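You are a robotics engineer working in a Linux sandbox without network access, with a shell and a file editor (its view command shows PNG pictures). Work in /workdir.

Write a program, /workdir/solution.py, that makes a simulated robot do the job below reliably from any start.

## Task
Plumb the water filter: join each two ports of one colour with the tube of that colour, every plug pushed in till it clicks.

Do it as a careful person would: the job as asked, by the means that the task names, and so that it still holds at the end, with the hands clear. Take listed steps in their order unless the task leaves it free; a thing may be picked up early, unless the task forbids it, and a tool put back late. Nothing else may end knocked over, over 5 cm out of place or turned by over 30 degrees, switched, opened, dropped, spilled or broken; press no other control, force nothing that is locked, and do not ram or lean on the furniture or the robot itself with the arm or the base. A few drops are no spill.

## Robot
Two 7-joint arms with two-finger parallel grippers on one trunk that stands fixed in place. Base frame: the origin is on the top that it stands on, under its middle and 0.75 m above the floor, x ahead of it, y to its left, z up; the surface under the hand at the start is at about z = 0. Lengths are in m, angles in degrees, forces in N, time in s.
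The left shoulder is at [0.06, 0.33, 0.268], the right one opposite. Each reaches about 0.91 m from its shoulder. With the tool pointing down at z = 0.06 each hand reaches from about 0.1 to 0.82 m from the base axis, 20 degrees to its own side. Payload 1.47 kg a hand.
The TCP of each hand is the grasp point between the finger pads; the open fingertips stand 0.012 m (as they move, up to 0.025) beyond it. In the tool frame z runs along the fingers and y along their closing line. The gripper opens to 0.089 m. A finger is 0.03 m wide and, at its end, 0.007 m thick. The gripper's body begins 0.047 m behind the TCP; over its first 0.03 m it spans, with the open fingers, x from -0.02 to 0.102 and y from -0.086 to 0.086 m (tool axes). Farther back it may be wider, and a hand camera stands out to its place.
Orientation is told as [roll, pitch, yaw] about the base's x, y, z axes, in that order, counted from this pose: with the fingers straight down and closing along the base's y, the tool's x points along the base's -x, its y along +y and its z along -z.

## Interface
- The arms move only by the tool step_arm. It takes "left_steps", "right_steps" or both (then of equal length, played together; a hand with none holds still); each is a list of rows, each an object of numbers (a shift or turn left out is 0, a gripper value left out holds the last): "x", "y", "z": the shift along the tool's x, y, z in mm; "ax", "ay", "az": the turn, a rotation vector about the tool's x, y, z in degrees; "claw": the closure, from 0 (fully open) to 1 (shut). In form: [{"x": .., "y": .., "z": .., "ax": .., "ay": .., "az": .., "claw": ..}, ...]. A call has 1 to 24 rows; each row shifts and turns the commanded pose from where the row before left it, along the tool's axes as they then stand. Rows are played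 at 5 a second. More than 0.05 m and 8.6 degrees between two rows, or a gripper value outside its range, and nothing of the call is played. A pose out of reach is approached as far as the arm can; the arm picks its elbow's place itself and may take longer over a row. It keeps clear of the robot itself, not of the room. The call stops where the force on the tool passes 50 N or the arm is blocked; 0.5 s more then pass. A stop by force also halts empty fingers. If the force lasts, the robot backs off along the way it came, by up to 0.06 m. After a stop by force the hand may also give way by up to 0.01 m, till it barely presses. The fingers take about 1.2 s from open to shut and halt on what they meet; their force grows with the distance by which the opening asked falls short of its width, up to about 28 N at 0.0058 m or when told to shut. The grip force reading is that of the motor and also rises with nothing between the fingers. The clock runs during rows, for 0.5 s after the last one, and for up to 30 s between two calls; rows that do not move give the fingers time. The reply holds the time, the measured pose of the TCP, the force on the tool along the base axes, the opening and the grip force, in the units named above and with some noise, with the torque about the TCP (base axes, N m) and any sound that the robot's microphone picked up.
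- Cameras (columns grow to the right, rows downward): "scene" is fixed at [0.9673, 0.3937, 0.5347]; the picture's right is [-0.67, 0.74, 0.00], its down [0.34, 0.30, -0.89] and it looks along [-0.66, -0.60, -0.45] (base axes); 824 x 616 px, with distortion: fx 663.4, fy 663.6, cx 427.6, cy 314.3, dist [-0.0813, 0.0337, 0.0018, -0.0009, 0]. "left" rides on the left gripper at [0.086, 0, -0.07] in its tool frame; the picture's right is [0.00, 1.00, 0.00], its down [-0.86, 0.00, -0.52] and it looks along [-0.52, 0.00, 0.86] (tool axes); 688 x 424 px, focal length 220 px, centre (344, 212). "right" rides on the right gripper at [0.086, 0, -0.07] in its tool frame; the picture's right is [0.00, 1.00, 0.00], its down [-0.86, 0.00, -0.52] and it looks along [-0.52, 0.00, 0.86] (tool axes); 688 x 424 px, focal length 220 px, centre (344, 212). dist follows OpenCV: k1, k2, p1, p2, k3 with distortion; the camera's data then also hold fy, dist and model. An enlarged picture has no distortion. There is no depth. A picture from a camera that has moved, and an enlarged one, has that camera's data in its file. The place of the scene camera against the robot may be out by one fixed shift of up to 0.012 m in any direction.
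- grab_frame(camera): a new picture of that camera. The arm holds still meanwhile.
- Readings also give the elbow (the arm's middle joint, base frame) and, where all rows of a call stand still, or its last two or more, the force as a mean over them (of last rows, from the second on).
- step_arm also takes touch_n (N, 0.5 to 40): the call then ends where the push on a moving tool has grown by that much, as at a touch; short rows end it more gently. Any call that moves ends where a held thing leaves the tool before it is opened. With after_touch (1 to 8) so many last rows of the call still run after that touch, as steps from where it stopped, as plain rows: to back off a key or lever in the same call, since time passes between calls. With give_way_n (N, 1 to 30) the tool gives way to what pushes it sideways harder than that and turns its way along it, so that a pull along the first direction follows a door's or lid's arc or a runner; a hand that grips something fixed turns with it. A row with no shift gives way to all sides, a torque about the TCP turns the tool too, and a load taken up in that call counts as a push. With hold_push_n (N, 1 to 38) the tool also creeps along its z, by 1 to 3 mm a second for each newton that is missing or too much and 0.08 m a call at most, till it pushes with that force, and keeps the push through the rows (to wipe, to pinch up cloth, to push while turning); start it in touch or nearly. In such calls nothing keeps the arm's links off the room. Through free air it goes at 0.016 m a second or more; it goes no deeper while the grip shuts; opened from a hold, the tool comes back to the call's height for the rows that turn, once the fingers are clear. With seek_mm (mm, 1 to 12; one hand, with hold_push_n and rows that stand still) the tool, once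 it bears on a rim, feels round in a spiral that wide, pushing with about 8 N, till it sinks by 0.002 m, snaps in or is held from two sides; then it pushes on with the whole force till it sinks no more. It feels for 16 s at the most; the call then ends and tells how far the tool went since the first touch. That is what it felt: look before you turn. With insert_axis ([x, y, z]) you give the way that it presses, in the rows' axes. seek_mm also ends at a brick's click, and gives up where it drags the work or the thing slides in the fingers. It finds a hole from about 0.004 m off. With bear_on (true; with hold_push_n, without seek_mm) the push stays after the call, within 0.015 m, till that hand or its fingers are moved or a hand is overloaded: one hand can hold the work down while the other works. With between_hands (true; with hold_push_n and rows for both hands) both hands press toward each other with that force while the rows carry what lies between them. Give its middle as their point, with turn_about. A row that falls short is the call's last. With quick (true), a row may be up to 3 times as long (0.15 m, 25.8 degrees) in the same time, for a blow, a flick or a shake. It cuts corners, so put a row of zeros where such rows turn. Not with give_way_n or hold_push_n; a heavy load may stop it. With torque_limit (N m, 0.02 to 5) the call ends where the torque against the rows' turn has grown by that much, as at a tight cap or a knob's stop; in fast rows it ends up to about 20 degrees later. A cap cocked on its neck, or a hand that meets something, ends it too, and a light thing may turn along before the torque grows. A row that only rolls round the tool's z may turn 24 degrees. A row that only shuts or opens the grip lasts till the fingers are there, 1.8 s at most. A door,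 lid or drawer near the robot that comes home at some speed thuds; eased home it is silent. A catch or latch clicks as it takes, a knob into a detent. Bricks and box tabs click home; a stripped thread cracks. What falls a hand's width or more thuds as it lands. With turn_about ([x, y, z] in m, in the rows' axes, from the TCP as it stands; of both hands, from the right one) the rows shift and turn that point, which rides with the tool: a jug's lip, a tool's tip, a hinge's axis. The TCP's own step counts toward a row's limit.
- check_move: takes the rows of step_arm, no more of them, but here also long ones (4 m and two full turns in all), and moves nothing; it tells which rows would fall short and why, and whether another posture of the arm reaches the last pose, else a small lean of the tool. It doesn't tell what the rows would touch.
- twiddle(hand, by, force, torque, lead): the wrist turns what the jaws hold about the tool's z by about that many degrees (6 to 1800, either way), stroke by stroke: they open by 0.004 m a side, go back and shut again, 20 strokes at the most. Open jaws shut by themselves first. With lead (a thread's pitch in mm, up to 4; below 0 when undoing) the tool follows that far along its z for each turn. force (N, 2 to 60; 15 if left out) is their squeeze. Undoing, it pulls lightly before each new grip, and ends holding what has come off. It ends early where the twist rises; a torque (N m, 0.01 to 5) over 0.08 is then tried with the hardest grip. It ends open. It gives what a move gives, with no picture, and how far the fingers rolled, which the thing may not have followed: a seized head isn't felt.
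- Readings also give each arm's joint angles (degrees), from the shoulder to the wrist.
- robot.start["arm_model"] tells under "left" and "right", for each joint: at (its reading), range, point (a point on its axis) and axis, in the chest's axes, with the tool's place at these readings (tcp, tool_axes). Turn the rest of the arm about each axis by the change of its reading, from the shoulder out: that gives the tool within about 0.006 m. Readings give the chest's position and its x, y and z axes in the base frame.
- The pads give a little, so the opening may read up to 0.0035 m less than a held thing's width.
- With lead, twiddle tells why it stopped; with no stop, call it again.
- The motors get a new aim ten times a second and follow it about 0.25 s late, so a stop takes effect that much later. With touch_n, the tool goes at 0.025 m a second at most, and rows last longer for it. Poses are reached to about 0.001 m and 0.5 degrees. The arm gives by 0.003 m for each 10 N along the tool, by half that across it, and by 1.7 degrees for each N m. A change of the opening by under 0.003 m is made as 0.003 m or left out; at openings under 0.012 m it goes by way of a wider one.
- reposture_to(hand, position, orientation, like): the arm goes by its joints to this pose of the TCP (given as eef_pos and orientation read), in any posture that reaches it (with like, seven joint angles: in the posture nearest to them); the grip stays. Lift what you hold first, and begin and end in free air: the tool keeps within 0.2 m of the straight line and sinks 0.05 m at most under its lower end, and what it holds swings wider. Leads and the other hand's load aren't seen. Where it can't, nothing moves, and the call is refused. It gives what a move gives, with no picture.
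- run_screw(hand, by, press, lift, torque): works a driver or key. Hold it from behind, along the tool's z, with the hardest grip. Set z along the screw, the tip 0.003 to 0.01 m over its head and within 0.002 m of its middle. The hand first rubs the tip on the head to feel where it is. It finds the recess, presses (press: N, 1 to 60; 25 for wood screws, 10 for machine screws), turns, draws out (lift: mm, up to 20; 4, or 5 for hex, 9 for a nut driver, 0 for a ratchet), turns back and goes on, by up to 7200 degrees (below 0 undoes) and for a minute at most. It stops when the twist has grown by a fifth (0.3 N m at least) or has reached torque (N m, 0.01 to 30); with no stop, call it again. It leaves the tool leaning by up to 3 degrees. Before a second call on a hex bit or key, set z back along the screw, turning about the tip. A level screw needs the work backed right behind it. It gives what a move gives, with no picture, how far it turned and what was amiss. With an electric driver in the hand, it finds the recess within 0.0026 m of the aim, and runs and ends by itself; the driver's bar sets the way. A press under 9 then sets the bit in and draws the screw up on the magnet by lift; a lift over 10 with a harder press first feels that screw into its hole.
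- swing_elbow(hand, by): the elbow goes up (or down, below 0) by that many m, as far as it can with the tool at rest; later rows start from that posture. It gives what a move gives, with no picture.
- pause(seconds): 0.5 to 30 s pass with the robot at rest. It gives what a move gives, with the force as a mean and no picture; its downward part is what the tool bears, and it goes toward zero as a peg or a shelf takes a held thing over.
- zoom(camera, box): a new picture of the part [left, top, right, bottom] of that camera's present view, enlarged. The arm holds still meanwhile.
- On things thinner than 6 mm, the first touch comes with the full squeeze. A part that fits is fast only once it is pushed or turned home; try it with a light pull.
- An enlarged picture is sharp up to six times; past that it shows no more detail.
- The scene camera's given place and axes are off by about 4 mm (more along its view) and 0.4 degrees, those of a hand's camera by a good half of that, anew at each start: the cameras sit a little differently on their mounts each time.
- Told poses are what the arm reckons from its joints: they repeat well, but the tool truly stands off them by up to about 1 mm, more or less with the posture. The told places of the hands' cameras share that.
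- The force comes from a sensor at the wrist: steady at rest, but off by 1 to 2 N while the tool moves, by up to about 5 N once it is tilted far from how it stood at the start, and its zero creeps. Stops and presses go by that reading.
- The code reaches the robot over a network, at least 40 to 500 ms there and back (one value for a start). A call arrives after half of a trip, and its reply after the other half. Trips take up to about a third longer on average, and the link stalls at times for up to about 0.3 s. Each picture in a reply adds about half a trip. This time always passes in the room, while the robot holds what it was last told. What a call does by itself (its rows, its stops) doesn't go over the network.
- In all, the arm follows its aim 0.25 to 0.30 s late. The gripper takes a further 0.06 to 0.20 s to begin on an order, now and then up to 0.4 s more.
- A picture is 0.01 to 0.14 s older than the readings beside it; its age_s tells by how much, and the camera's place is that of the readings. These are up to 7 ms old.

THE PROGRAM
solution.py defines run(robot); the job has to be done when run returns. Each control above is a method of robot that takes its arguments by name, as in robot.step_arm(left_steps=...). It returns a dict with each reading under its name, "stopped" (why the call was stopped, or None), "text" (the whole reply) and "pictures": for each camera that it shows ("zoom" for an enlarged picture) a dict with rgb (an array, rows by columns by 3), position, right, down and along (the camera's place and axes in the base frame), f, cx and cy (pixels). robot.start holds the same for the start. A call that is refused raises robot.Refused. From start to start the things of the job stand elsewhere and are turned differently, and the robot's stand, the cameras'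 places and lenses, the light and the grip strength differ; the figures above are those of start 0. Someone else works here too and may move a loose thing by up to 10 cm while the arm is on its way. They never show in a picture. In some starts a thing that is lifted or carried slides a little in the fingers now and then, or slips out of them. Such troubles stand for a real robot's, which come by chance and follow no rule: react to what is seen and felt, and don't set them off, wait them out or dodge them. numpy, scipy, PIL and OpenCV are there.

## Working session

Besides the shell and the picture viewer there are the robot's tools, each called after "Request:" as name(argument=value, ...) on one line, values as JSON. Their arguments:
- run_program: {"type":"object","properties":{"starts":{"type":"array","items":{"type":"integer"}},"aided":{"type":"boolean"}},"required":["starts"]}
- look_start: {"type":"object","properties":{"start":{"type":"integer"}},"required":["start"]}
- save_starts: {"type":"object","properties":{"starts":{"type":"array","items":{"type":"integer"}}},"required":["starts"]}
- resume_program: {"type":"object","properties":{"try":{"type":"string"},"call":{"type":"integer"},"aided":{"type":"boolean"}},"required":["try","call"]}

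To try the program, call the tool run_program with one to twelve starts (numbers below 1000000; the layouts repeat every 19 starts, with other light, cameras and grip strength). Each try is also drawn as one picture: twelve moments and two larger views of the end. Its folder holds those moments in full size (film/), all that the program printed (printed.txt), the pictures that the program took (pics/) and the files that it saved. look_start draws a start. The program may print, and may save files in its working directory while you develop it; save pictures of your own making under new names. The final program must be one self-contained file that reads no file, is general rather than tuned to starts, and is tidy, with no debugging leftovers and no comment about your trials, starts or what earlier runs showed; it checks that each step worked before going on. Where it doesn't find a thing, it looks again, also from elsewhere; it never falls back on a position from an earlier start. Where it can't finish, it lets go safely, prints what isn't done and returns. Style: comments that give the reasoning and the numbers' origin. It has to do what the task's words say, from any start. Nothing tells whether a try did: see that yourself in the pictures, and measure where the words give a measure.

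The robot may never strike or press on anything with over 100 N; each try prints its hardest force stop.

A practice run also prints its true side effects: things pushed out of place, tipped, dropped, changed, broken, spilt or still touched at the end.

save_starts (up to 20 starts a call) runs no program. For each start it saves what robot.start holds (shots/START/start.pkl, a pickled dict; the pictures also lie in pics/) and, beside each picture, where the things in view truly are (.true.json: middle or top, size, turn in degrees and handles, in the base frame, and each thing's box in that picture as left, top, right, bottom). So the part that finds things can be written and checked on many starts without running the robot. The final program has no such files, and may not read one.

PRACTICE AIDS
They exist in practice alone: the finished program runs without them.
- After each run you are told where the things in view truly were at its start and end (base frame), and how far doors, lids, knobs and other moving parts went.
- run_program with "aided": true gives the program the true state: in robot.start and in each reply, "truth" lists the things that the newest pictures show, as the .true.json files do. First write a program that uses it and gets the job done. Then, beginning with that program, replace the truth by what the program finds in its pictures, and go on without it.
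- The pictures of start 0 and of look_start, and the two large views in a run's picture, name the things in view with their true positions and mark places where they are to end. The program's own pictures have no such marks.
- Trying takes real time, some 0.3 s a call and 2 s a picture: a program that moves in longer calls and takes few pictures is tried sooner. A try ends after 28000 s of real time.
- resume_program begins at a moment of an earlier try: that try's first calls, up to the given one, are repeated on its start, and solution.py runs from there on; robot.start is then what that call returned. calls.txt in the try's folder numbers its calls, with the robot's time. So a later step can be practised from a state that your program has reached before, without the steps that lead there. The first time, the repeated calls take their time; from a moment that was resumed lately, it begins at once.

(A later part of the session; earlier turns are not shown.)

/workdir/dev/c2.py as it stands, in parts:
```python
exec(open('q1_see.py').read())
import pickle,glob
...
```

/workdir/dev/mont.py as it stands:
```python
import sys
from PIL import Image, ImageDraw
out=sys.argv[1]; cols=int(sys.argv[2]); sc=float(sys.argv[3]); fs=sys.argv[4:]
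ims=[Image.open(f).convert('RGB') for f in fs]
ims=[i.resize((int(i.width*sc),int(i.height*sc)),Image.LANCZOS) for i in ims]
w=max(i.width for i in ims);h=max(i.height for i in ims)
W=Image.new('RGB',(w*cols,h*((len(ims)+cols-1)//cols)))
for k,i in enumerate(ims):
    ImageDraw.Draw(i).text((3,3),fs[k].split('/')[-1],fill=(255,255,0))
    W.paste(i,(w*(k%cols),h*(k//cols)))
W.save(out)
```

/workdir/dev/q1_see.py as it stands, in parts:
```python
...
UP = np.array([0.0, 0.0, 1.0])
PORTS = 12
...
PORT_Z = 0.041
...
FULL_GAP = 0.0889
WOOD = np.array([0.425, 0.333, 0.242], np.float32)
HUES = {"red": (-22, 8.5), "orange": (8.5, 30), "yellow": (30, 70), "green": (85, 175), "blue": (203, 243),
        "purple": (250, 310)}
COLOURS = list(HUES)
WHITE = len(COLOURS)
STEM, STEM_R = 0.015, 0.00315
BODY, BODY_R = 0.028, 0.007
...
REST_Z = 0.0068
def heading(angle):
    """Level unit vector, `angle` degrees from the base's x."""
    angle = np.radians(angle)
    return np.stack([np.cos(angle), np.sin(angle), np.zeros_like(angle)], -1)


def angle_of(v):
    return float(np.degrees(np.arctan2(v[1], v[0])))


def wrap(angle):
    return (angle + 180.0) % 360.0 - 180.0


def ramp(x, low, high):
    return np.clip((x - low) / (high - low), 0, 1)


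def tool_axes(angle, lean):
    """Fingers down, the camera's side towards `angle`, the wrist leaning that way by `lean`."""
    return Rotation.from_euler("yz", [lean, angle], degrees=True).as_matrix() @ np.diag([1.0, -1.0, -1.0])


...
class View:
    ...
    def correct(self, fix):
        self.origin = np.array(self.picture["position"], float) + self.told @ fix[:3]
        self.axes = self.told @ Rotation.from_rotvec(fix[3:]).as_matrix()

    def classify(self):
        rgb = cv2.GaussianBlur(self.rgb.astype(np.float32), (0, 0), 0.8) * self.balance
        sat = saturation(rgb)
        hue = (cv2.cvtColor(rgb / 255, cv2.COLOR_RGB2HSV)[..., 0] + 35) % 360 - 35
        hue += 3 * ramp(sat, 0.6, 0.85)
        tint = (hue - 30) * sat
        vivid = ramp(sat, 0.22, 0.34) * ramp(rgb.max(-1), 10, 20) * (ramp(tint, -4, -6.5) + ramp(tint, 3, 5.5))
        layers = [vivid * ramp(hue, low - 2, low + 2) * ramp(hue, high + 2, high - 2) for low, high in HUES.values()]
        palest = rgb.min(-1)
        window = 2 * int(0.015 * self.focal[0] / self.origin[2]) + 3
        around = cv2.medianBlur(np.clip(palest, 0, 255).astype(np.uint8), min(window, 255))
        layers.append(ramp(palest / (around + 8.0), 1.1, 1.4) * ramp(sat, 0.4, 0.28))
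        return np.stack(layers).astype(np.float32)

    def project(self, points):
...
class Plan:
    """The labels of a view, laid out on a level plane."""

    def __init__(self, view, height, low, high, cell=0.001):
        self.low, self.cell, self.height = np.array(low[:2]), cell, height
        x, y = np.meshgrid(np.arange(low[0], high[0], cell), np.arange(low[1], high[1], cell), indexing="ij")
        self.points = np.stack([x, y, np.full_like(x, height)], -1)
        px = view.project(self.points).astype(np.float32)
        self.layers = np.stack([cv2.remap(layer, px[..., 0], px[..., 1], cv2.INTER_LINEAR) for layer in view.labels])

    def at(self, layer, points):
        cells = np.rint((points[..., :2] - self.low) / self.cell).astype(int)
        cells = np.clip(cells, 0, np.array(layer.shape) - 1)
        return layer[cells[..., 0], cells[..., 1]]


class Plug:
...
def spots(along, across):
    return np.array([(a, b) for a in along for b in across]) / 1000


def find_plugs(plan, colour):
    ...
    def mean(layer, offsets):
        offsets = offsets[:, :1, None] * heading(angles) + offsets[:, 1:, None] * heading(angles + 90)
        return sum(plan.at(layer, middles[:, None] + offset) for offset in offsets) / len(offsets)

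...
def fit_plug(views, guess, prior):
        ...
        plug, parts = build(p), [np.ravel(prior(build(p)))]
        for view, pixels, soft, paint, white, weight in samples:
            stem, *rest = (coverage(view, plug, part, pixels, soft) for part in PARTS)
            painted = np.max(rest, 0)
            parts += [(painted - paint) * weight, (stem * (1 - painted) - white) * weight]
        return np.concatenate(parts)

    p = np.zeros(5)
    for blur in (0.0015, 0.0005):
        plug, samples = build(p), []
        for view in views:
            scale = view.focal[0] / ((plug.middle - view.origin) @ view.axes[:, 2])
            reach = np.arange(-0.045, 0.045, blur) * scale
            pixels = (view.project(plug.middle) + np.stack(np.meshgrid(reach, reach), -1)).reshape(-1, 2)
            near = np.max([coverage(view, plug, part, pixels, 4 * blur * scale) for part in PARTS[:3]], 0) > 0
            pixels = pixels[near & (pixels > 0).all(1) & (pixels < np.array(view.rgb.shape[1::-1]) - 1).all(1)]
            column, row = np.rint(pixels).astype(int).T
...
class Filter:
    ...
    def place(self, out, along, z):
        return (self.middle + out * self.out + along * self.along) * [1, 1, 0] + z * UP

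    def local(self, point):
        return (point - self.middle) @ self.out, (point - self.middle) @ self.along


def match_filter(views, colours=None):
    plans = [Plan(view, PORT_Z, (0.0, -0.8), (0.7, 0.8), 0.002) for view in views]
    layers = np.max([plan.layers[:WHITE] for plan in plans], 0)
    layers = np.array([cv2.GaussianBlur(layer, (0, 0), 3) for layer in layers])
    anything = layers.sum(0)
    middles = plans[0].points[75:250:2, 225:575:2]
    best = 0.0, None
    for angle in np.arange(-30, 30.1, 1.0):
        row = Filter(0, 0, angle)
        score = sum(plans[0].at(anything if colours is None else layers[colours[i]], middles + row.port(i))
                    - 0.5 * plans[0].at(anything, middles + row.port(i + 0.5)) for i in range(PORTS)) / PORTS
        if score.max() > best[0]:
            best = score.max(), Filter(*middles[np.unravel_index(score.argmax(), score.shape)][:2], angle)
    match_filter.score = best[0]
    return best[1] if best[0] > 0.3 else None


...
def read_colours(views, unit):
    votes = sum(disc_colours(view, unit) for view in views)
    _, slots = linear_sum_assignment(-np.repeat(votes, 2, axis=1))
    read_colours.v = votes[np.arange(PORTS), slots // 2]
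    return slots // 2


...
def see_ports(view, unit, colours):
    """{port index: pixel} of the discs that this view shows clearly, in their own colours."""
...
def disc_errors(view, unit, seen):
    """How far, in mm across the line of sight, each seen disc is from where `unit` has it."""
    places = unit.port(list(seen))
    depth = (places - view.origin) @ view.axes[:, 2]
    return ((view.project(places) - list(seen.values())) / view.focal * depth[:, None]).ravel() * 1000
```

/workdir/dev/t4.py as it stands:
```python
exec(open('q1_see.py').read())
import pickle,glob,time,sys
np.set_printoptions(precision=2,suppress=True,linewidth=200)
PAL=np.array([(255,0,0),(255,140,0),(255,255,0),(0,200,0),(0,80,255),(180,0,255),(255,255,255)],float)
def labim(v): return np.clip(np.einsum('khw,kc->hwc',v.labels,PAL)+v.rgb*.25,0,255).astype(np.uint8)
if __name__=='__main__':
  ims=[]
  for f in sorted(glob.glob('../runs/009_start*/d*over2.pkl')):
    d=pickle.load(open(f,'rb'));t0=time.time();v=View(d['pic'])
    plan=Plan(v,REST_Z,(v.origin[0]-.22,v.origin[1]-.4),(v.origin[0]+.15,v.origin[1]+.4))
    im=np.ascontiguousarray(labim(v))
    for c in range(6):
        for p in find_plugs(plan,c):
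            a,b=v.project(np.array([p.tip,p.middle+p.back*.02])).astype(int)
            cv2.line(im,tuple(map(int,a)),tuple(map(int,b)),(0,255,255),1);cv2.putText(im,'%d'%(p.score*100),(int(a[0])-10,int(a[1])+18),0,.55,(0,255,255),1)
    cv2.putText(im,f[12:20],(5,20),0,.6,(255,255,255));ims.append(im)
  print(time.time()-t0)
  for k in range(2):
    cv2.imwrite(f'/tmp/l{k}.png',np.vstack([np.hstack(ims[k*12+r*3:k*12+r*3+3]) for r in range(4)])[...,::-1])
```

```bash
cd /workdir/dev; python3 - <<'E'
s=open('q1_see.py').read()
s=s.replace('''        hue += 3 * ramp(sat, 0.6, 0.85)
        tint = (hue - 30) * sat
        vivid = ramp(sat, 0.22, 0.34) * ramp(rgb.max(-1), 10, 20) * (ramp(tint, -4, -6.5) + ramp(tint, 3, 5.5))
''','''        hue -= ramp(sat, 0.45, 0.65) * (rgb.max(-1) - 140) / 30
        tint = (hue - 28.5) * sat
        vivid = ramp(sat, 0.22, 0.34) * ramp(rgb.max(-1), 10, 20) * (ramp(tint, -3.3, -5.5) + ramp(tint, 3.5, 6))
''').replace('"orange": (8.5, 30), "yellow": (30, 70)','"orange": (8.5, 28.5), "yellow": (28.5, 70)')
s=s.replace('''    def __init__(self, view, height, low, high, cell=0.001):''','''    def __init__(self, views, height, low, high, cell=0.001):''')
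s=s.replace('''        px = view.project(self.points).astype(np.float32)
        self.layers = np.stack([cv2.remap(layer, px[..., 0], px[..., 1], cv2.INTER_LINEAR) for layer in view.labels])
''','''        self.layers = 0
        for view in views:
            px = view.project(self.points).astype(np.float32)
            self.layers += np.stack([cv2.remap(layer, px, None, cv2.INTER_LINEAR) for layer in view.labels]) / len(views)
''').replace("Plan(view, PORT_Z","Plan([view], PORT_Z")
s=s.replace("for blur in (0.0015, 0.0005):","for blur in (0.002, 0.001, 0.0005):")
open('q1_see.py','w').write(s)
E
cat > q2_arm.py <<'E'


class Blocked(Exception):
    """A move ended short of its goal."""


class Arm:
    def __init__(self, robot, name, state):
        self.robot, self.name, self.state = robot, name, state
        self.side = 1 if name == "left" else -1
        model = robot.start["arm_model"][name]
        self.shoulder = np.array(model["point"][0], float) + robot.start["chest position"]
        self.fix, self.balance = np.zeros(6), None
        self.angle = self.bearing(self.position) + np.sign(model["axis"][6][2]) * self.read("joint angles")[6]
        self.adopt_measured_pose()

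    def read(self, key):
        return np.array(self.state[f"{self.name}_{key}"], float)

    @property
    def position(self):
        return self.read("eef_pos")

    @property
    def axes(self):
        turn = Rotation.from_euler("xyz", self.read("orientation"), degrees=True)
        return turn.as_matrix() @ np.diag([-1.0, 1.0, -1.0])

    def bearing(self, point):
        return angle_of(point - self.shoulder)

    def adopt_measured_pose(self):
        self.aim, self.aim_axes = self.position, self.axes
        self.angle += wrap(angle_of(self.aim_axes[:, 0]) - self.angle)
        self.lean = float(np.degrees(np.arcsin(-self.aim_axes[2, 0])))

    def rows(self, path, step=0.048, turn=8.0):
        """Rows that take the commanded pose through the waypoints (position, angle, lean)."""
        rows, last, point, axes = [], np.r_[self.aim, self.angle, self.lean], self.aim, self.aim_axes
        for waypoint in path:
            goal = np.hstack(waypoint)
            count = np.ceil(max(np.linalg.norm((goal - last)[:3]) / step, np.linalg.norm((goal - last)[3:]) / turn))
            for pose in np.linspace(last, goal, max(int(count), 1) + 1)[1:]:
                shift = axes.T @ (pose[:3] - point) * 1000
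                spin = Rotation.from_matrix(axes.T @ tool_axes(*pose[3:])).as_rotvec(degrees=True)
                rows.append(dict(zip(("x", "y", "z", "ax", "ay", "az"), map(float, [*shift, *spin]))))
                point, axes = pose[:3], tool_axes(*pose[3:])
            last = goal
        return rows

    def plan(self, path, step=0.048):
        rows = self.rows(path, step)
        self.aim, self.angle, self.lean = path[-1]
        self.aim_axes = tool_axes(self.angle, self.lean)
        return rows

    def reaches(self, *path):
        reply = self.robot.check_move(**{f"{self.name}_steps": self.rows(path, 0.2, 45.0)})
        return "short" not in reply["text"]

    def play(self, rows, **options):
        for first in range(0, len(rows), 24):
            self.state.update(self.robot.step_arm(**{f"{self.name}_steps": rows[first:first + 24]}, **options))
            if self.state["stopped"]:
                self.adopt_measured_pose()
                return False
        return True

    def move(self, *path, step=0.048):
        if not self.play(self.plan(path, step) + [{}]) or np.linalg.norm(self.position - self.aim) > 0.008:
            self.adopt_measured_pose()
            raise Blocked(f"{self.name} arm: {self.state['stopped'] or 'fell short'}")

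    def shifted(self, shift):
        return self.aim + shift, self.angle, self.lean

    def feel(self, shift, step, force):
        """A guarded straight move; True if it ended at a touch."""
        return not self.play(self.plan([self.shifted(shift)], step), touch_n=force)

    def lean_on(self, shift):
        """A small step while in contact; gives the force on the tool once it stands still."""
        if not self.play(self.plan([self.shifted(shift)]) + [{}, {}]):
            raise Blocked(f"{self.name} arm: {self.state['stopped']}")
        return self.read("ft_force")

    def grip(self, gap):
        self.play([{"claw": float(1 - gap / FULL_GAP)}])

    def look(self, box=None):
        if box is None:
            reply = self.robot.grab_frame(camera=self.name)
        else:
            reply = self.robot.zoom(camera=self.name, box=list(box))
        return View(next(iter(reply["pictures"].values())), self.fix, self.balance)


def move_together(paths):
    """Moves several arms at once, each through its own waypoints."""
    rows = {arm: arm.plan(path) for arm, path in paths.items()}
    count = max(map(len, rows.values())) + 1
    robot, state = next((arm.robot, arm.state) for arm in paths)
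    for first in range(0, count, 24):
        state.update(robot.step_arm(**{f"{arm.name}_steps": (own + [{}] * count)[first:min(first + 24, count)]
                                       for arm, own in rows.items()}))
        if state["stopped"]:
            break
    if state["stopped"] or any(np.linalg.norm(arm.position - arm.aim) > 0.008 for arm in paths):
        for arm in paths:
            arm.adopt_measured_pose()
        raise Blocked(state["stopped"] or "an arm fell short")
E
cat > q3_job.py <<'E'


OPEN_GAP = 0.022
FINGERTIP = 0.0245
GRIP_BACK = 0.005
LEAN = 10.0
CARRY_Z = 0.125
WIDE_BOX, CLOSE_BOX, HELD_BOX = (120, 5, 568, 281), (229, 130, 459, 272), (272, 215, 416, 304)
HAND = np.array([(x, side * y, z) for side in (-1, 1) for x, y, z in (
    (-0.015, 0.02, 0.025), (0.015, 0.02, 0.025), (-0.02, 0.035, -0.02), (0.02, 0.035, -0.02), (-0.02, 0.065, -0.047),
    (0.102, 0.065, -0.047), (-0.04, 0.065, -0.1), (0.04, 0.065, -0.1), (-0.061, 0.03, -0.083), (0.12, 0.03, -0.08))])


class Retry(Exception):
    """A step did not work; the job goes on with a new survey."""


def log(*a):
    print(*[np.round(x, 1) if isinstance(x, (np.ndarray, float, np.floating)) else x for x in a], flush=True)


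class Job:
    def __init__(self, robot):
        self.robot, self.state = robot, dict(robot.start)
        self.arms = [Arm(robot, name, self.state) for name in ("left", "right")]
        self.filter, self.colours = None, None
        self.joined = set()
        self.failures = []

    def other(self, arm):
        return self.arms[arm is self.arms[0]]

    def lookout(self, arm):
        return self.filter.place(0.12, arm.side * 0.25, 0.29), self.filter.angle, -10.0

    def parking(self, arm):
        return np.array([0.38, arm.side * 0.52, 0.33]), 0.0, 0.0

    def prepare(self):
        scene = View(self.robot.start["pictures"]["scene"])
        self.filter = match_filter([scene])
        move_together({arm: [self.lookout(arm)] for arm in self.arms})
        views = [arm.look(WIDE_BOX) for arm in self.arms]
        for arm, view in zip(self.arms, views):
            arm.balance = view.balance
        self.colours = read_colours(views + [scene], self.filter)
        self.filter = match_filter(views, self.colours)
        log("".join(COLOURS[c][0] for c in self.colours))
        for arm in self.arms:
            self.calibrate(arm)
            arm.grip(OPEN_GAP)

    def calibrate(self, arm):
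        unit = self.filter
        middle = np.clip(arm.side * 0.12, *(arm.shoulder[1] - unit.middle[1] + np.array([-0.25, 0.25])))
        sights = []
        for out, along, z, turn, lean in ((0.2, 0, 0.2, 0, 22), (0.13, -0.08, 0.1, -35, 15), (0.13, 0.08, 0.1, 35, 15),
                                          (0.06, 0, 0.095, 0, 10)):
            pose = unit.place(out, middle + along, z), unit.angle + turn, lean
            move_together({arm: [pose], self.other(arm): [self.parking(self.other(arm))]})
            view = arm.look()
            seen = see_ports(view, unit, self.colours)
            if seen:
                sights.append((view, seen))

        def residuals(p):
            errors = [p[4:7] / 0.01, p[7:] / 0.017, [(p[3] - PORT_Z) / 0.003]]
            for view, seen in sights:
                view.correct(p[4:])
                errors.append(disc_errors(view, Filter(*p[:4]), seen))
            return np.concatenate(errors)

        fit = least_squares(residuals, [*unit.middle[:2], unit.angle, PORT_Z, *np.zeros(6)], loss="soft_l1",
                            f_scale=0.5, x_scale=[0.001, 0.001, 0.1] + [0.001] * 7)
        self.filter, arm.fix = Filter(*fit.x[:4]), fit.x[4:]
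        print(arm.name, "fix", np.round(arm.fix, 5).tolist(), "bal", np.round(arm.balance.astype(float), 3).tolist())
        log("cal", [len(s) for _, s in sights], "rms um", fit.fun[7:].std() * 1000, self.filter.middle * 1000, self.filter.angle)
        arm.move(arm.shifted(UP * 0.1))

    def locate_filter(self, views):
        for search in (False, True):
            unit = match_filter(views, self.colours) if search else self.filter
            if unit is None:
                break
            sights = [(view, seen) for view in views if (seen := see_ports(view, unit, self.colours))]
            if sum(len(seen) for _, seen in sights) < 2:
                continue

            def residuals(p):
                return np.concatenate([disc_errors(view, Filter(*p), seen) for view, seen in sights]
                                      + [[(p[3] - PORT_Z) / 0.003, (p[2] - unit.angle) / 3]])

            fit = least_squares(residuals, [*unit.middle[:2], unit.angle, PORT_Z], loss="soft_l1", f_scale=0.5,
                                x_scale=[0.001, 0.001, 0.1, 0.001])
            self.filter = Filter(*fit.x)
            log("   filter", self.filter.middle * 1000, round(self.filter.angle, 2), [list(s) for _, s in sights], "rms um", int(fit.fun[:-2].std() * 1000), "searched" * search)
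            return True
        log("   filter not seen")
        return False

    def survey(self):
        move_together({arm: [self.lookout(arm)] for arm in self.arms})
        views = [arm.look(WIDE_BOX) for arm in self.arms]
        self.locate_filter(views)
        found = []
        for view in views:
            plan = Plan([view], REST_Z, view.origin - [0.3, 0.45, 0], view.origin + [0.2, 0.45, 0])
            out, along = self.filter.local(plan.points)
            plan.layers[:, (out < 0.003) & (np.abs(along) < 0.37)] = 0
            for colour in {self.colours[port] for port in range(PORTS) if port not in self.joined}:
                for plug in find_plugs(plan, colour):
                    plug.clutter = clutter(plan, plug)
                    plug.score -= 0.1 * abs(plug.middle[1] - view.origin[1])
                    found.append(plug)
        plugs = []
        for plug in sorted(found, key=lambda p: -p.score):
            mates = [p for p in plugs if p.colour == plug.colour]
            if plug.score > 0.62 and len(mates) < len(self.open_ports(plug.colour)) and all(
                    np.linalg.norm(plug.tip - p.tip) > 0.012 for p in mates):
                plugs.append(plug)
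        log(f"t={self.state['clock']:.0f} survey", " | ".join(self.tell(p) + f" c{p.clutter:.2f}" for p in sorted(plugs, key=lambda p: p.middle[1])))
        return plugs

    def tell(self, p):
        d, s = self.filter.local(p.middle)
        return f"{COLOURS[p.colour][0]} d{d*1000:.0f} s{s*1000:.0f} a{wrap(p.angle - self.filter.angle):.0f} q{p.score:.2f}"

    def open_ports(self, colour):
        return [port for port in range(PORTS) if self.colours[port] == colour and port not in self.joined]

    def port_for(self, plug, plugs):
        ports = self.open_ports(plug.colour)
        mate = next((p for p in plugs if p.colour == plug.colour and p is not plug), None)
        if len(ports) == 1 or mate is None:
            return min(ports, key=lambda port: np.linalg.norm(self.filter.port(port) - plug.middle))
        apart = plug.middle - mate.middle + 0.08 * (plug.back - mate.back)
        return ports[int(np.cross(plug.back + mate.back + 0.2 * self.filter.out, apart)[2] > 0)]

    def hand_is_clear(self, position, angle, lean):
        points = position + HAND @ tool_axes(angle, lean).T
        out, along = self.filter.local(points)
        low = ((out < 0.004) & (points[:, 2] < 0.086)) | ((out < -0.026) & (points[:, 2] < 0.24))
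        return not (low & (np.abs(along) < 0.39)).any()

    def grasp_pose(self, plug, angle, lean):
        axes = tool_axes(angle, lean)
        return plug.middle + plug.back * GRIP_BACK - axes[:, 2] * (FINGERTIP - 0.0045), angle, lean

    def close_looks(self, plug, angle):
        above = plug.middle * [1, 1, 0] + heading(angle) * 0.015 + UP * 0.1
        return [(above + heading(angle + 90) * side, angle, LEAN) for side in (-0.022, 0.022)]

    def approach(self, arm, plug):
        """(angle, lean) with which this arm can take the plug, or None."""
        bearing = arm.bearing(plug.middle)
        if np.linalg.norm((plug.middle - arm.shoulder)[:2]) > 0.74:
            return None
        for lean in (LEAN, -10.0):
            for skew in (0, 15, -15, 30, -30, 45, -45):
                angle = bearing + wrap(plug.angle + skew - bearing)
                looks, grasp = self.close_looks(plug, angle), self.grasp_pose(plug, angle, lean)
                if abs(angle - bearing) < 160 and all(self.hand_is_clear(*pose) for pose in looks + [grasp]):
                    if arm.reaches(*looks, grasp):
                        return angle, lean
                    break
        return None

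    def port_pose(self, port):
        return self.filter.port(port) + self.filter.out * 0.05 + UP * 0.02, self.filter.angle, LEAN

    def serves(self, arm, port):
        along = self.filter.local(self.filter.port(port))[1]
        return arm.side * along > -0.18 and np.linalg.norm((self.port_pose(port)[0] - arm.shoulder)[:2]) < 0.6

    def choose(self, plugs):
        options = []
        for plug in plugs:
            port = self.port_for(plug, plugs)
            cost = 3 * plug.clutter + 2 * (1 - plug.score) + np.linalg.norm(self.filter.port(port) - plug.middle)
            cost -= 0.8 * (len(self.open_ports(plug.colour)) == 1)
            cost += 0.6 * sum(p.colour == plug.colour and np.linalg.norm(p.middle - plug.middle) < 0.02 for p in self.failures)
            for arm in self.arms:
                far = np.linalg.norm((plug.middle - arm.shoulder)[:2]) + np.linalg.norm((self.filter.port(port) - arm.shoulder)[:2])
                options.append((cost + 0.2 * far + 0.7 * (not self.serves(arm, port)), plug, port, arm))
        for _, plug, port, arm in sorted(options, key=lambda option: option[0]):
            way = self.approach(arm, plug)
            if way:
                return plug, port, arm, way
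        return None

    def inspect(self, arm, plug, angle):
        views = []
        for pose in self.close_looks(plug, angle):
            move_together({arm: [pose], self.other(arm): [self.parking(self.other(arm))]})
            views.append(arm.look(CLOSE_BOX))
        best = None
        for height in np.arange(REST_Z, 0.05, 0.006):
            plan = Plan(views, height, plug.middle - 0.07, plug.middle + 0.07)
            for other in find_plugs(plan, plug.colour):
                other.score -= 4 * np.linalg.norm((other.tip - plug.tip)[:2]) + abs(wrap(other.angle - plug.angle)) / 300
                if best is None or other.score > best.score:
                    best = other
        if best is None or best.score < 0.45:
            raise Retry("the plug is no longer where it was seen")
        fitted = fit_plug(views, best, lambda p: [p.pitch / 15])
        fitted.score = best.score
        log("   close", self.tell(fitted), "z", fitted.middle[2] * 1000, "pitch", fitted.pitch, "seen", fitted.seen * 100)
        return fitted

    def pick(self, arm, plug, angle, lean):
        seen = self.inspect(arm, plug, angle)
        angle += wrap(seen.angle - plug.angle)
        for tilt in np.linspace(np.clip(-seen.pitch, -20, 15), 0, 5):
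            pose = self.grasp_pose(seen, angle, lean + tilt)
            if self.hand_is_clear(*pose):
                break
        arm.move((pose[0] + UP * 0.05, *pose[1:]), (pose[0] + UP * 0.02, *pose[1:]))
        touched = arm.feel(-UP * 0.02, 0.003, 3.0)
        log("   down", touched, (arm.position - pose[0]) * 1000, "z", arm.position[2] * 1000, arm.read("ft_force"))
        if touched:
            arm.lean_on(UP * 0.001)
        arm.grip(0.0)
        gap = float(arm.read("finger_gap"))
        middle, back = arm.axes.T @ (seen.middle - arm.position), arm.axes.T @ seen.back
        self.held = seen.colour, middle * [1, 0, 1], back * [1, 0, 1] / np.linalg.norm(back[[0, 2]])
        log("   gap", gap * 1000, "held", middle * 1000, arm.read("ft_force"))
        arm.move((arm.aim * [1, 1, 0] + UP * CARRY_Z, arm.angle, arm.lean), step=0.025)
        return 0.011 < float(arm.read("finger_gap")) < 0.0162

    def held_plug(self, arm):
        colour, middle, back = self.held
        back = arm.axes @ back
        return Plug(colour, arm.position + arm.axes @ middle, angle_of(back), np.degrees(np.arcsin(back[2])))

    def measure_held(self, arm, on_face=False):
        view, guess = arm.look(HELD_BOX), self.held_plug(arm)

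        def prior(plug):
            terms = [*(plug.middle - guess.middle) / 0.005, (plug.angle - guess.angle) / 5, (plug.pitch - guess.pitch) / 10]
            return terms + [self.filter.local(plug.tip)[0] / 0.0003] * on_face

        plug = fit_plug([view], guess, prior)
        self.held = plug.colour, arm.axes.T @ (plug.middle - arm.position), arm.axes.T @ plug.back
        log("   in hand", self.held[1] * 1000, "tip moved", (plug.tip - guess.tip) * 1000, "yaw", wrap(plug.angle - arm.angle), "pitch", plug.pitch, "seen", plug.seen * 100, "gap", arm.read("finger_gap") * 1000)
        if plug.seen.min() < 0.3:
            raise Retry("the plug is not seen between the fingers")

    def facing(self, port, distance):
        """The hand's pose that has the held plug square to the port, its tip `distance` from the face."""
        _, middle, back = self.held
        lean = float(np.clip(np.degrees(np.arctan2(-back[2], back[0])), LEAN - 1.5, 30))
        angle = self.filter.angle + np.degrees(np.arcsin(back[1]))
        tip = middle - back * (BODY / 2 + STEM)
        return self.filter.port(port) + self.filter.out * distance - tool_axes(angle, lean) @ tip, angle, lean

    def steady(self, arm, port):
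        along = self.filter.local(self.filter.port(port))[1]
        spot = self.filter.place(-0.02, np.clip(along - 0.25 * np.sign(along), -0.06, 0.03), 0.125)
        arm.move((spot + UP * 0.18 + self.filter.out * 0.04, self.filter.angle, 0.0), (spot, self.filter.angle, 0.0))
        rest = arm.read("ft_force")[2]
        if not arm.feel(-UP * 0.03, 0.003, 3.0):
            raise Retry("the filter's top was not felt")
        force = arm.read("ft_force")[2] - rest
        for _ in range(5):
            if force > 18:
                break
            force = arm.lean_on(-UP * min((22 - force) / 4000, 0.004))[2] - rest
        log("   steady z", arm.position[2] * 1000, "force", force)

    def enter(self, arm, port):
        for attempt in range(4):
            arm.move(self.facing(port, 0.004))
            rest = arm.read("ft_force")
            touched = arm.feel(-self.filter.out * 0.016, 0.0015, 3.0)
            depth = -self.filter.local(self.held_plug(arm).tip)[0]
            log("   enter", touched, "depth", depth * 1000, "force", arm.read("ft_force") - rest)
            if depth > 0.006:
                return rest
            self.measure_held(arm, on_face=True)
            arm.move(arm.shifted(self.filter.out * 0.005))
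        raise Retry("the stem did not find the bore")

    def push_home(self, arm, rest):
        out = self.filter.out
        trace = []
        for _ in range(16):
            force = arm.lean_on(-out * 0.0015) - rest
            depth = -self.filter.local(self.held_plug(arm).tip)[0]
            clicked = "snap" in self.state["text"] or "click" in self.state["text"]
            trace.append(f"{depth*1000:.1f}:{force @ out:.0f}")
            if clicked or force @ out > 32 or depth > STEM + 0.006:
                break
        log("   push", " ".join(trace), "click" * clicked, "side", force)
        pull = arm.lean_on(out * ((arm.position - arm.aim) @ out + 0.003)) - rest
        log("   pull", pull)
        if not clicked and pull @ out > -3:
            raise Retry("the plug did not click")
        arm.lean_on(-out * 0.002)

    def insert(self, arm, port):
        position, angle, lean = self.facing(port, 0.012)
        arm.move((position * [1, 1, 0] + UP * CARRY_Z, angle, lean), step=0.03)
        log("   carried", arm.read("ft_force"), arm.read("finger_gap") * 1000)
        if abs(self.filter.local(self.filter.port(port))[1]) > 0.18:
            self.steady(self.other(arm), port)
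        self.locate_filter([arm.look()])
        position, angle, lean = self.facing(port, 0.008)
        arm.move((position * [1, 1, 0] + UP * CARRY_Z, angle, lean), (position, angle, lean), step=0.02)
        self.locate_filter([arm.look()])
        self.measure_held(arm)
        self.push_home(arm, self.enter(arm, port))
        self.joined.add(port)
        arm.grip(OPEN_GAP)

    def lay_down(self, arm, port):
        along = self.filter.local(self.filter.port(port))[1]
        spot = self.filter.place(0.13, np.clip(along, -0.1, 0.1), 0.0)
        arm.move((spot + UP * CARRY_Z, self.filter.angle, LEAN), (spot + UP * 0.06, self.filter.angle, LEAN), step=0.03)
        arm.feel(-UP * 0.03, 0.004, 3.0)
        arm.grip(OPEN_GAP)

    def withdraw(self):
        for arm in self.arms:
            if arm.read("finger_gap") < OPEN_GAP - 0.004:
                arm.grip(OPEN_GAP)
            if arm.aim[2] < 0.2:
                out = max(0.06 - self.filter.local(arm.aim)[0], 0)
                arm.move(arm.shifted(UP * 0.05), (arm.aim * [1, 1, 0] + self.filter.out * out + UP * 0.22, arm.angle, arm.lean), step=0.035)

    def plumb(self):
        self.prepare()
        for _ in range(20):
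            plugs = self.survey()
            if len(self.joined) == PORTS:
                break
            choice = self.choose(plugs)
            if choice is None:
                log("no choice")
                break
            plug, port, arm, (angle, lean) = choice
            log(">>", self.tell(plug), "port", port, arm.name, "skew", wrap(angle - plug.angle), "lean", lean, "call", self.robot.calls)
            try:
                good = self.pick(arm, plug, angle, lean)
                if good and lean == LEAN and self.serves(arm, port):
                    self.insert(arm, port)
                elif arm.read("finger_gap") > 0.004:
                    self.lay_down(arm, port)
            except (Retry, Blocked) as trouble:
                log("!!", trouble)
                self.failures.append(plug)
            self.withdraw()
        log("joined", sorted(self.joined))


def clutter(plan, plug):
    offsets = spots(range(-11, 22, 3), (-19, -16, -13, -10.5, 10.5, 13, 16, 19))
    points = plug.middle + offsets[:, :1] * plug.back + offsets[:, 1:] * heading(plug.angle + 90)
    return float(np.mean([plan.at(layer, points) for layer in plan.layers[:WHITE]], 1).sum())


def run(robot):
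    Job(robot).plumb()
E
cat > q9_dev.py <<'E'


class Counter:
    def __init__(self, robot):
        self.r, self.calls, self.start, self.Refused = robot, 0, robot.start, robot.Refused
    def __getattr__(self, name):
        f = getattr(self.r, name)
        def g(**k):
            self.calls += 1
            return f(**k)
        return g
_run = run
def run(robot):
    import sys, io, traceback
    np.set_printoptions(precision=1, suppress=True, linewidth=200)
    real = sys.stdout
    with open("log.txt", "w") as f:
        sys.stdout = f
        try:
            _run(Counter(robot))
        except Exception:
            traceback.print_exc(file=f)
        finally:
            sys.stdout = real
    lines = open("log.txt").read().split("\n")
    print("\n".join([l[:90] for l in lines if l.startswith("!!")][:6] + [l[:150] for l in lines[-3:]]))
E
cat > build.sh <<'E'
cd /workdir/dev; cat q1_see.py q2_arm.py q3_job.py q9_dev.py > ../solution.py; python3 -m py_compile ../solution.py
E
sh build.sh; sed -i 's/Plan(v,/Plan([v],/' t4.py c2.py; head -30 ../runs/009_start0/calls.txt | cut -c1-200
```

```text
1 5.5 s step_arm
2 5.6 s grab_frame
3 5.8 s zoom
4 5.9 s grab_frame
5 6.1 s zoom
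6 8.8 s step_arm
7 8.8 s grab_frame
8 10.7 s step_arm
9 10.8 s grab_frame
10 13.5 s step_arm
11 13.6 s grab_frame
12 15.5 s step_arm
13 15.6 s grab_frame
14 17.3 s step_arm
15 17.4 s zoom
16 18.7 s step_arm
17 18.8 s zoom
18 21.2 s step_arm
19 21.3 s zoom
20 22.6 s step_arm
21 22.7 s zoom
22 25.1 s step_arm
23 25.2 s zoom
24 27.3 s step_arm
25 27.4 s zoom
26 28.9 s step_arm
27 30.5 s step_arm
28 33.6 s step_arm
29 33.8 s grab_frame
30 35.6 s step_arm
```

Request:
run_program(starts=[5,14,2], aided=true)

```text
start 5: the program ran to its end; ended at 73 s after 51 calls; force stops 0; side effects: none; picture: runs/010_start5/film.png
truly, at the start (base frame, m): green tube middle [0.482, -0.238, 0.004]; green plug middle [0.371, -0.238, 0.007], turned 74.0 degrees; green plug middle [0.387, -0.18, 0.007], turned 74.0 degrees; red tube middle [0.474, -0.081, 0.004]; red plug middle [0.372, -0.122, 0.007], turned 96.0 degrees; red plug middle [0.366, -0.062, 0.007], turned 96.0 degrees; orange tube middle [0.516, 0.049, 0.004]; orange plug middle [0.419, -0.001, 0.007], turned 102.0 degrees; orange plug middle [0.406, 0.058, 0.007], turned 102.0 degrees; blue tube middle [0.475, 0.17, 0.004]; blue plug middle [0.367, 0.15, 0.007], turned 85.0 degrees; blue plug middle [0.372, 0.21, 0.007], turned 85.0 degrees; yellow tube middle [0.501, 0.285, 0.004]; yellow plug middle [0.399, 0.245, 0.007], turned 96.0 degrees; yellow plug middle [0.393, 0.305, 0.007], turned 96.0 degrees; purple tube middle [0.53, 0.455, 0.004]
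truly, at the end (base frame, m): green tube middle [0.482, -0.238, 0.004]; green plug middle [0.371, -0.238, 0.007], turned 74.0 degrees; green plug middle [0.387, -0.18, 0.007], turned 74.0 degrees; red tube middle [0.474, -0.081, 0.004]; red plug middle [0.372, -0.122, 0.007], turned 96.0 degrees; red plug middle [0.366, -0.062, 0.007], turned 96.0 degrees; orange tube middle [0.516, 0.049, 0.004]; orange plug middle [0.419, -0.001, 0.007], turned 102.0 degrees; orange plug middle [0.406, 0.058, 0.007], turned 102.0 degrees; blue tube middle [0.46, 0.269, 0.011]; blue plug middle [0.377, 0.181, 0.007], turned 120.0 degrees; blue plug middle [0.344, 0.301, 0.012], turned 93.0 degrees; yellow tube middle [0.501, 0.285, 0.004]; yellow plug middle [0.399, 0.245, 0.007], turned 96.0 degrees; yellow plug middle [0.393, 0.305, 0.007], turned 96.0 degrees; purple tube middle [0.53, 0.455, 0.004]
!! the plug is not seen between the fingers
    raise Blocked(f"{self.name} arm: {self.state['stopped'] or 'fell short'}")
<run_path>.Blocked: right arm: stopped in row 3 (right hand): the held thing left the tool; the commanded pose is now the measured one

start 14: the program ran to its end; ended at 91 s after 65 calls; force stops 0; side effects: none; picture: runs/010_start14/film.png
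truly, at the start (base frame, m): green tube middle [0.547, -0.215, 0.004]; green plug middle [0.446, -0.259, 0.007], turned 98.0 degrees; green plug middle [0.438, -0.199, 0.007], turned 98.0 degrees; red tube middle [0.532, -0.082, 0.004]; red plug middle [0.431, -0.128, 0.007], turned 99.0 degrees; red plug middle [0.422, -0.068, 0.007], turned 99.0 degrees; orange tube middle [0.484, 0.033, 0.004]; orange plug middle [0.376, 0.012, 0.007], turned 85.0 degrees; orange plug middle [0.381, 0.071, 0.007], turned 86.0 degrees; blue tube middle [0.523, 0.189, 0.005]; blue plug middle [0.417, 0.212, 0.007], turned -88.0 degrees; blue plug middle [0.417, 0.172, 0.007], turned -97.0 degrees; yellow tube middle [0.471, 0.321, 0.004]; yellow plug middle [0.396, 0.24, 0.007], turned 122.0 degrees; yellow plug middle [0.365, 0.292, 0.007], turned 122.0 degrees; purple tube middle [0.461, 0.476, 0.004]
truly, at the end (base frame, m): green tube middle [0.547, -0.215, 0.004]; green plug middle [0.446, -0.259, 0.007], turned 98.0 degrees; green plug middle [0.438, -0.199, 0.007], turned 98.0 degrees; red tube middle [0.532, -0.082, 0.004]; red plug middle [0.431, -0.128, 0.007], turned 99.0 degrees; red plug middle [0.422, -0.068, 0.007], turned 99.0 degrees; orange tube middle [0.484, 0.033, 0.004]; orange plug middle [0.376, 0.012, 0.007], turned 85.0 degrees; orange plug middle [0.381, 0.071, 0.007], turned 86.0 degrees; blue tube middle [0.471, 0.297, 0.009]; blue plug middle [0.35, 0.313, 0.007], turned -80.0 degrees; blue plug middle [0.408, 0.19, 0.007], turned -47.0 degrees; yellow tube middle [0.471, 0.321, 0.004]; yellow plug middle [0.396, 0.24, 0.007], turned 122.0 degrees; yellow plug middle [0.365, 0.292, 0.007], turned 122.0 degrees; purple tube middle [0.461, 0.476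, 0.004]
!! the stem did not find the bore
    raise Blocked(f"{self.name} arm: {self.state['stopped'] or 'fell short'}")
<run_path>.Blocked: right arm: fell short

start 2: the program ran to its end; ended at 121 s after 83 calls; force stops 0; side effects: none; picture: runs/010_start2/film.png
truly, at the start (base frame, m): green tube middle [0.586, -0.145, 0.004]; green plug middle [0.475, -0.154, 0.007], turned 79.0 degrees; green plug middle [0.489, -0.091, 0.007], turned 77.0 degrees; red tube middle [0.474, -0.078, 0.005]; red plug middle [0.371, -0.095, 0.007], turned 91.0 degrees; red plug middle [0.37, -0.035, 0.007], turned 91.0 degrees; orange tube middle [0.53, 0.119, 0.004]; orange plug middle [0.422, 0.103, 0.007], turned 83.0 degrees; orange plug middle [0.429, 0.163, 0.007], turned 83.0 degrees; blue tube middle [0.465, 0.156, 0.006]; blue plug middle [0.357, 0.124, 0.007], turned 86.0 degrees; blue plug middle [0.362, 0.17, 0.007], turned 90.0 degrees; yellow tube middle [0.468, 0.239, 0.004]; yellow plug middle [0.36, 0.222, 0.007], turned 83.0 degrees; yellow plug middle [0.367, 0.282, 0.007], turned 83.0 degrees; purple tube middle [0.54, 0.33, 0.004]
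truly, at the end (base frame, m): green tube middle [0.586, -0.145, 0.004]; green plug middle [0.475, -0.154, 0.007], turned 79.0 degrees; green plug middle [0.489, -0.091, 0.007], turned 77.0 degrees; red tube middle [0.474, -0.078, 0.005]; red plug middle [0.371, -0.095, 0.007], turned 91.0 degrees; red plug middle [0.37, -0.035, 0.007], turned 91.0 degrees; orange tube middle [0.53, 0.12, 0.004]; orange plug middle [0.422, 0.103, 0.007], turned 83.0 degrees; orange plug middle [0.429, 0.163, 0.007], turned 83.0 degrees; blue tube middle [0.464, 0.153, 0.006]; blue plug middle [0.356, 0.118, 0.007], turned 88.0 degrees; blue plug middle [0.362, 0.169, 0.007], turned 89.0 degrees; yellow tube middle [0.466, 0.237, 0.004]; yellow plug middle [0.36, 0.222, 0.007], turned 83.0 degrees; yellow plug middle [0.362, 0.263, 0.007], turned 91.0 degrees; purple tube middle [0.435, 0.401, 0.004]
!! left arm: stopped in row 3 (left hand): the held thing left the tool; the commanded pos
!! the plug did not click
    raise Blocked(f"{self.name} arm: {self.state['stopped'] or 'fell short'}")
<run_path>.Blocked: right arm: fell short
```

```bash
cd /workdir; for s in 5 14 2; do echo == $s; grep -v '^ *File\|^    [a-zA-Z~^_]\|^ *[~^]' runs/010_start$s/log.txt | cut -c1-260; done; ls runs/010_start2/pics | grep png | tr '\n' ' '
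```

```text
== 5
oyygorbgrpbp
left fix [0.0007, -0.00284, -0.00306, 0.00099, 0.00022, 0.00702] bal [0.949, 1.009, 1.083]
cal [11, 6, 7, 5] rms um 114.8 [296.5  48.8  41.4] -4.5
right fix [0.00285, -0.00089, -0.00594, 0.00397, 0.00359, 0.00235] bal [0.948, 1.01, 1.093]
cal [11, 7, 6, 6] rms um 145.9 [296.9  51.   41.6] -4.7
   filter [298.4  50.3  43.2] -4.6 [[4, 5, 6, 8, 10], [0, 1, 3, 4, 5, 6, 7]] rms um 520 
t=38 survey g d104 s-282 a-10 q0.92 c0.00 | g d115 s-221 a-10 q0.97 c0.02 | r d95 s-163 a10 q0.96 c0.00 | r d84 s-103 a10 q0.97 c0.01 | o d133 s-37 a15 q0.97 c0.01 | o d116 s20 a15 q0.95 c0.02 | b d67 s104 a-0 q0.92 c0.00 | b d68 s164 a-0 q0.97 c0.00 | y d91 s
>> b d68 s164 a-0 q0.97 port 10 left skew 0.0 lean 10.0 call 28
   close b d69 s165 a-1 q0.95 z 7.2 pitch 1.6 seen [93.4 89.3]
   down True [-0.5  0.5 -0. ] z 27.1 [-0.2 -0.2  0.1]
   gap 14.3 held [-4.5 -0.4 23.9] [-1.7 -0.5  4.5]
   carried [-0.2 -0.3 -0.6] 14.0
   steady z 104.6 force 18.8
   filter [296.5  48.8  41.5] -4.5 [[5, 6, 7, 8, 9, 11]] rms um 27 
   filter [296.7  49.   41.3] -4.5 [[6, 7, 8, 9, 11]] rms um 55 
   in hand [-21.9  -0.5  28. ] tip moved [-15.2   2.2 -13.1] yaw -1.1 pitch 24.3 seen [62.6  0. ] gap 14.0
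!! the plug is not seen between the fingers
Traceback (most recent call last):
<run_path>.Blocked: right arm: stopped in row 3 (right hand): the held thing left the tool; the commanded pose is now the measured one
== 14
oyygorbgrpbp
left fix [0.00178, -0.00054, -0.00051, -0.00312, 0.00252, 0.00029] bal [0.993, 1.011, 0.991]
cal [12, 6, 7, 7] rms um 138.1 [323.4  63.5  42.2] 0.1
right fix [-0.00089, -0.00233, 0.00234, 0.00185, -0.00123, -0.00037] bal [1.013, 1.008, 0.972]
cal [12, 6, 7, 8] rms um 137.7 [325.2  63.5  40.6] 0.0
   filter [324.5  63.3  41.4] 0.4 [[4, 5, 6, 7, 8, 10], [0, 1, 3, 4, 5, 6, 7]] rms um 718 
t=39 survey g d129 s-322 a10 q0.97 c0.00 | g d121 s-262 a10 q0.97 c0.00 | r d114 s-192 a10 q0.96 c0.01 | r d106 s-132 a10 q0.98 c0.02 | o d61 s-53 a-5 q0.94 c0.05 | o d62 s7 a-0 q0.93 c0.09 | b d101 s107 a-5 q0.98 c0.00 | b d99 s149 a5 q0.98 c0.00 | y d80 s181
>> b d99 s149 a5 q0.98 port 10 left skew 0.0 lean 10.0 call 27
   close b d101 s149 a2 q0.95 z 8.6 pitch -2.8 seen [97.8 78.5]
   down False [-0.7 -0.5  0.2] z 28.0 [-0.1  0.3  0.4]
   gap 14.8 held [-4.6 -0.2 21.3] [0.1 0.2 0.4]
   carried [-0.2  0.3 -0.1] 14.8
   steady z 105.0 force 19.5
   filter [323.6  63.7  42.2] 0.0 [[5, 6, 7, 8, 9, 10, 11]] rms um 51 
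   filter [323.2  63.7  42.1] 0.1 [[6, 7, 8, 9, 11]] rms um 75 
   in hand [-8.8 -0.3 25.4] tip moved [-4.9  0.2 -2.1] yaw 0.8 pitch -2.6 seen [69.1 76.5] gap 14.8
   enter True depth 4.1 force [ 0.5 -0.4 -1.1]
   in hand [-5.2 -0.1 22.3] tip moved [ 4.1 -0.3  1.3] yaw 0.3 pitch 1.2 seen [75.2 80.5] gap 14.8
   enter True depth 1.2 force [-0.3  0.   1.2]
   in hand [-4.2 -0.1 21.1] tip moved [ 1.2 -0.   0.9] yaw 0.3 pitch -0.1 seen [66.8 78.7] gap 14.8
   enter True depth -1.4 force [ 0.2 -0.1  0.8]
   in hand [-5.4 -0.4 22.5] tip moved [-1.4  0.4 -0.4] yaw 0.3 pitch -1.5 seen [61.2 72.6] gap 14.8
   enter True depth -0.1 force [0.6 0.  0.7]
   in hand [-5.6 -0.2 22.7] tip moved [-0.2 -0.   0.1] yaw -0.0 pitch -0.3 seen [71.1 74. ] gap 14.8
!! the stem did not find the bore
Traceback (most recent call last):
<run_path>.Blocked: right arm: fell short
== 2
oyygorbgrpbp
left fix [-2e-05, -0.00215, -0.00056, -0.00495, -0.00126, -0.00191] bal [1.004, 0.992, 1.005]
cal [12, 6, 7, 8] rms um 83.0 [306.9  80.4  41.7] 2.3
right fix [-0.00053, -0.00113, -0.00242, -0.0002, -0.00224, -0.004] bal [1.054, 0.977, 0.945]
cal [12, 5, 8, 6] rms um 121.2 [308.6  81.3  41.9] 2.2
   filter [308.4  81.   42.5] 2.5 [[4, 5, 6, 7, 8, 10], [0, 1, 3, 4, 5, 6, 7]] rms um 489 
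t=40 survey g d166 s-242 a-12 q0.98 c0.01 | r d63 s-178 a-2 q0.98 c0.02 | g d183 s-181 a-12 q0.98 c0.00 | r d65 s-118 a-2 q0.98 c0.03 | o d122 s16 a-7 q0.97 c0.00 | b d57 s41 a-2 q0.96 c0.00 | o d133 s75 a-7 q0.97 c0.17 | b d63 s86 a-2 q0.98 c0.00 | y d65 s138
>> b d57 s41 a-2 q0.96 port 6 left skew 0.0 lean 10.0 call 27
   close b d58 s41 a-6 q0.94 z 7.3 pitch 0.2 seen [97.7 88.6]
   down False [-0.7  0.3  0.2] z 27.3 [-0.1  0.3  0.6]
   gap 13.9 held [-5.1 -0.  25.4] [-1.5  2.1  8.7]
!! left arm: stopped in row 3 (left hand): the held thing left the tool; the commanded pose is now the measured one
   filter [308.2  81.1  42.5] 2.5 [[4, 5, 6, 7, 8, 10], [0, 1, 3, 4, 5, 6, 7]] rms um 549 
t=58 survey g d165 s-243 a-12 q0.99 c0.00 | r d64 s-179 a-2 q0.98 c0.01 | g d184 s-182 a-12 q0.98 c0.00 | r d66 s-119 a-2 q0.97 c0.01 | o d122 s16 a-7 q0.96 c0.03 | b d55 s35 a-2 q0.96 c0.01 | o d131 s76 a-7 q0.97 c0.24 | b d63 s85 a-2 q0.97 c0.00 | y d65 s137
>> p d143 s268 a3 q0.98 port 11 left skew 0.0 lean 10.0 call 41
   close p d144 s268 a1 q0.97 z 7.0 pitch 0.3 seen [97.5 86.9]
   down True [-0.1  0.1  0.8] z 27.5 [0.  0.4 0. ]
   gap 14.4 held [-4.5  0.6 24.6] [-1.6  1.4  4.2]
   carried [ 0.2  0.3 -0.4] 14.4
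   steady z 106.0 force 18.2
   filter [307.4  80.8  41.6] 2.4 [[6, 7, 8, 9, 10, 11]] rms um 30 
   filter [307.1  80.4  41.5] 2.4 [[7, 8, 9, 10]] rms um 49 
   in hand [-13.6  -0.1  33.3] tip moved [-10.4   0.6  -4.3] yaw -1.9 pitch -5.2 seen [46.9 74.6] gap 14.4
   enter True depth 9.3 force [ 0.8  0.2 -0.1]
   push 9.2:5 9.3:6 9.2:8 9.4:11 9.6:13 9.6:14 10.1:17 10.9:16 11.2:17 12.6:18 14.3:18 15.9:18 17.0:19 18.3:19 19.8:19 21.5:18  side [18.3  2.8  1.7]
   pull [ 0.1  0.  -0.1]
!! the plug did not click
Traceback (most recent call last):
<run_path>.Blocked: right arm: fell short
000_left.png 000_right.png 000_scene.png 003_zoom.png 004_zoom.png 006_left.png 009_left.png 011_left.png 014_left.png 019_right.png 021_right.png 024_right.png 026_right.png 031_zoom.png 032_zoom.png 036_zoom.png 038_zoom.png 048_zoom.png 049_zoom.png 053_zoom.png 055_zoom.png 072_left.png 074_left.png 075_zoom.png 
```

```bash
cd /workdir; ls runs/010_start5/pics runs/010_start14/pics | grep png | tr '\n' ' '; python3 dev/mont.py /tmp/a.png 3 0.9 $(ls runs/010_start5/pics/*.png | tail -3) $(ls runs/010_start14/pics/*.png | tail -6| head -3) $(ls runs/010_start2/pics/*.png | tail -3)
```

```text
000_left.png 000_right.png 000_scene.png 003_zoom.png 004_zoom.png 006_left.png 009_left.png 011_left.png 014_left.png 019_right.png 021_right.png 024_right.png 026_right.png 031_zoom.png 032_zoom.png 036_zoom.png 038_zoom.png 053_left.png 055_left.png 056_zoom.png 060_zoom.png 065_zoom.png 069_zoom.png 074_zoom.png 000_left.png 000_right.png 000_scene.png 004_zoom.png 005_zoom.png 007_left.png 010_left.png 012_left.png 014_left.png 020_right.png 022_right.png 025_right.png 027_right.png 032_zoom.png 033_zoom.png 037_zoom.png 039_zoom.png 056_left.png 058_left.png 059_zoom.png 
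```

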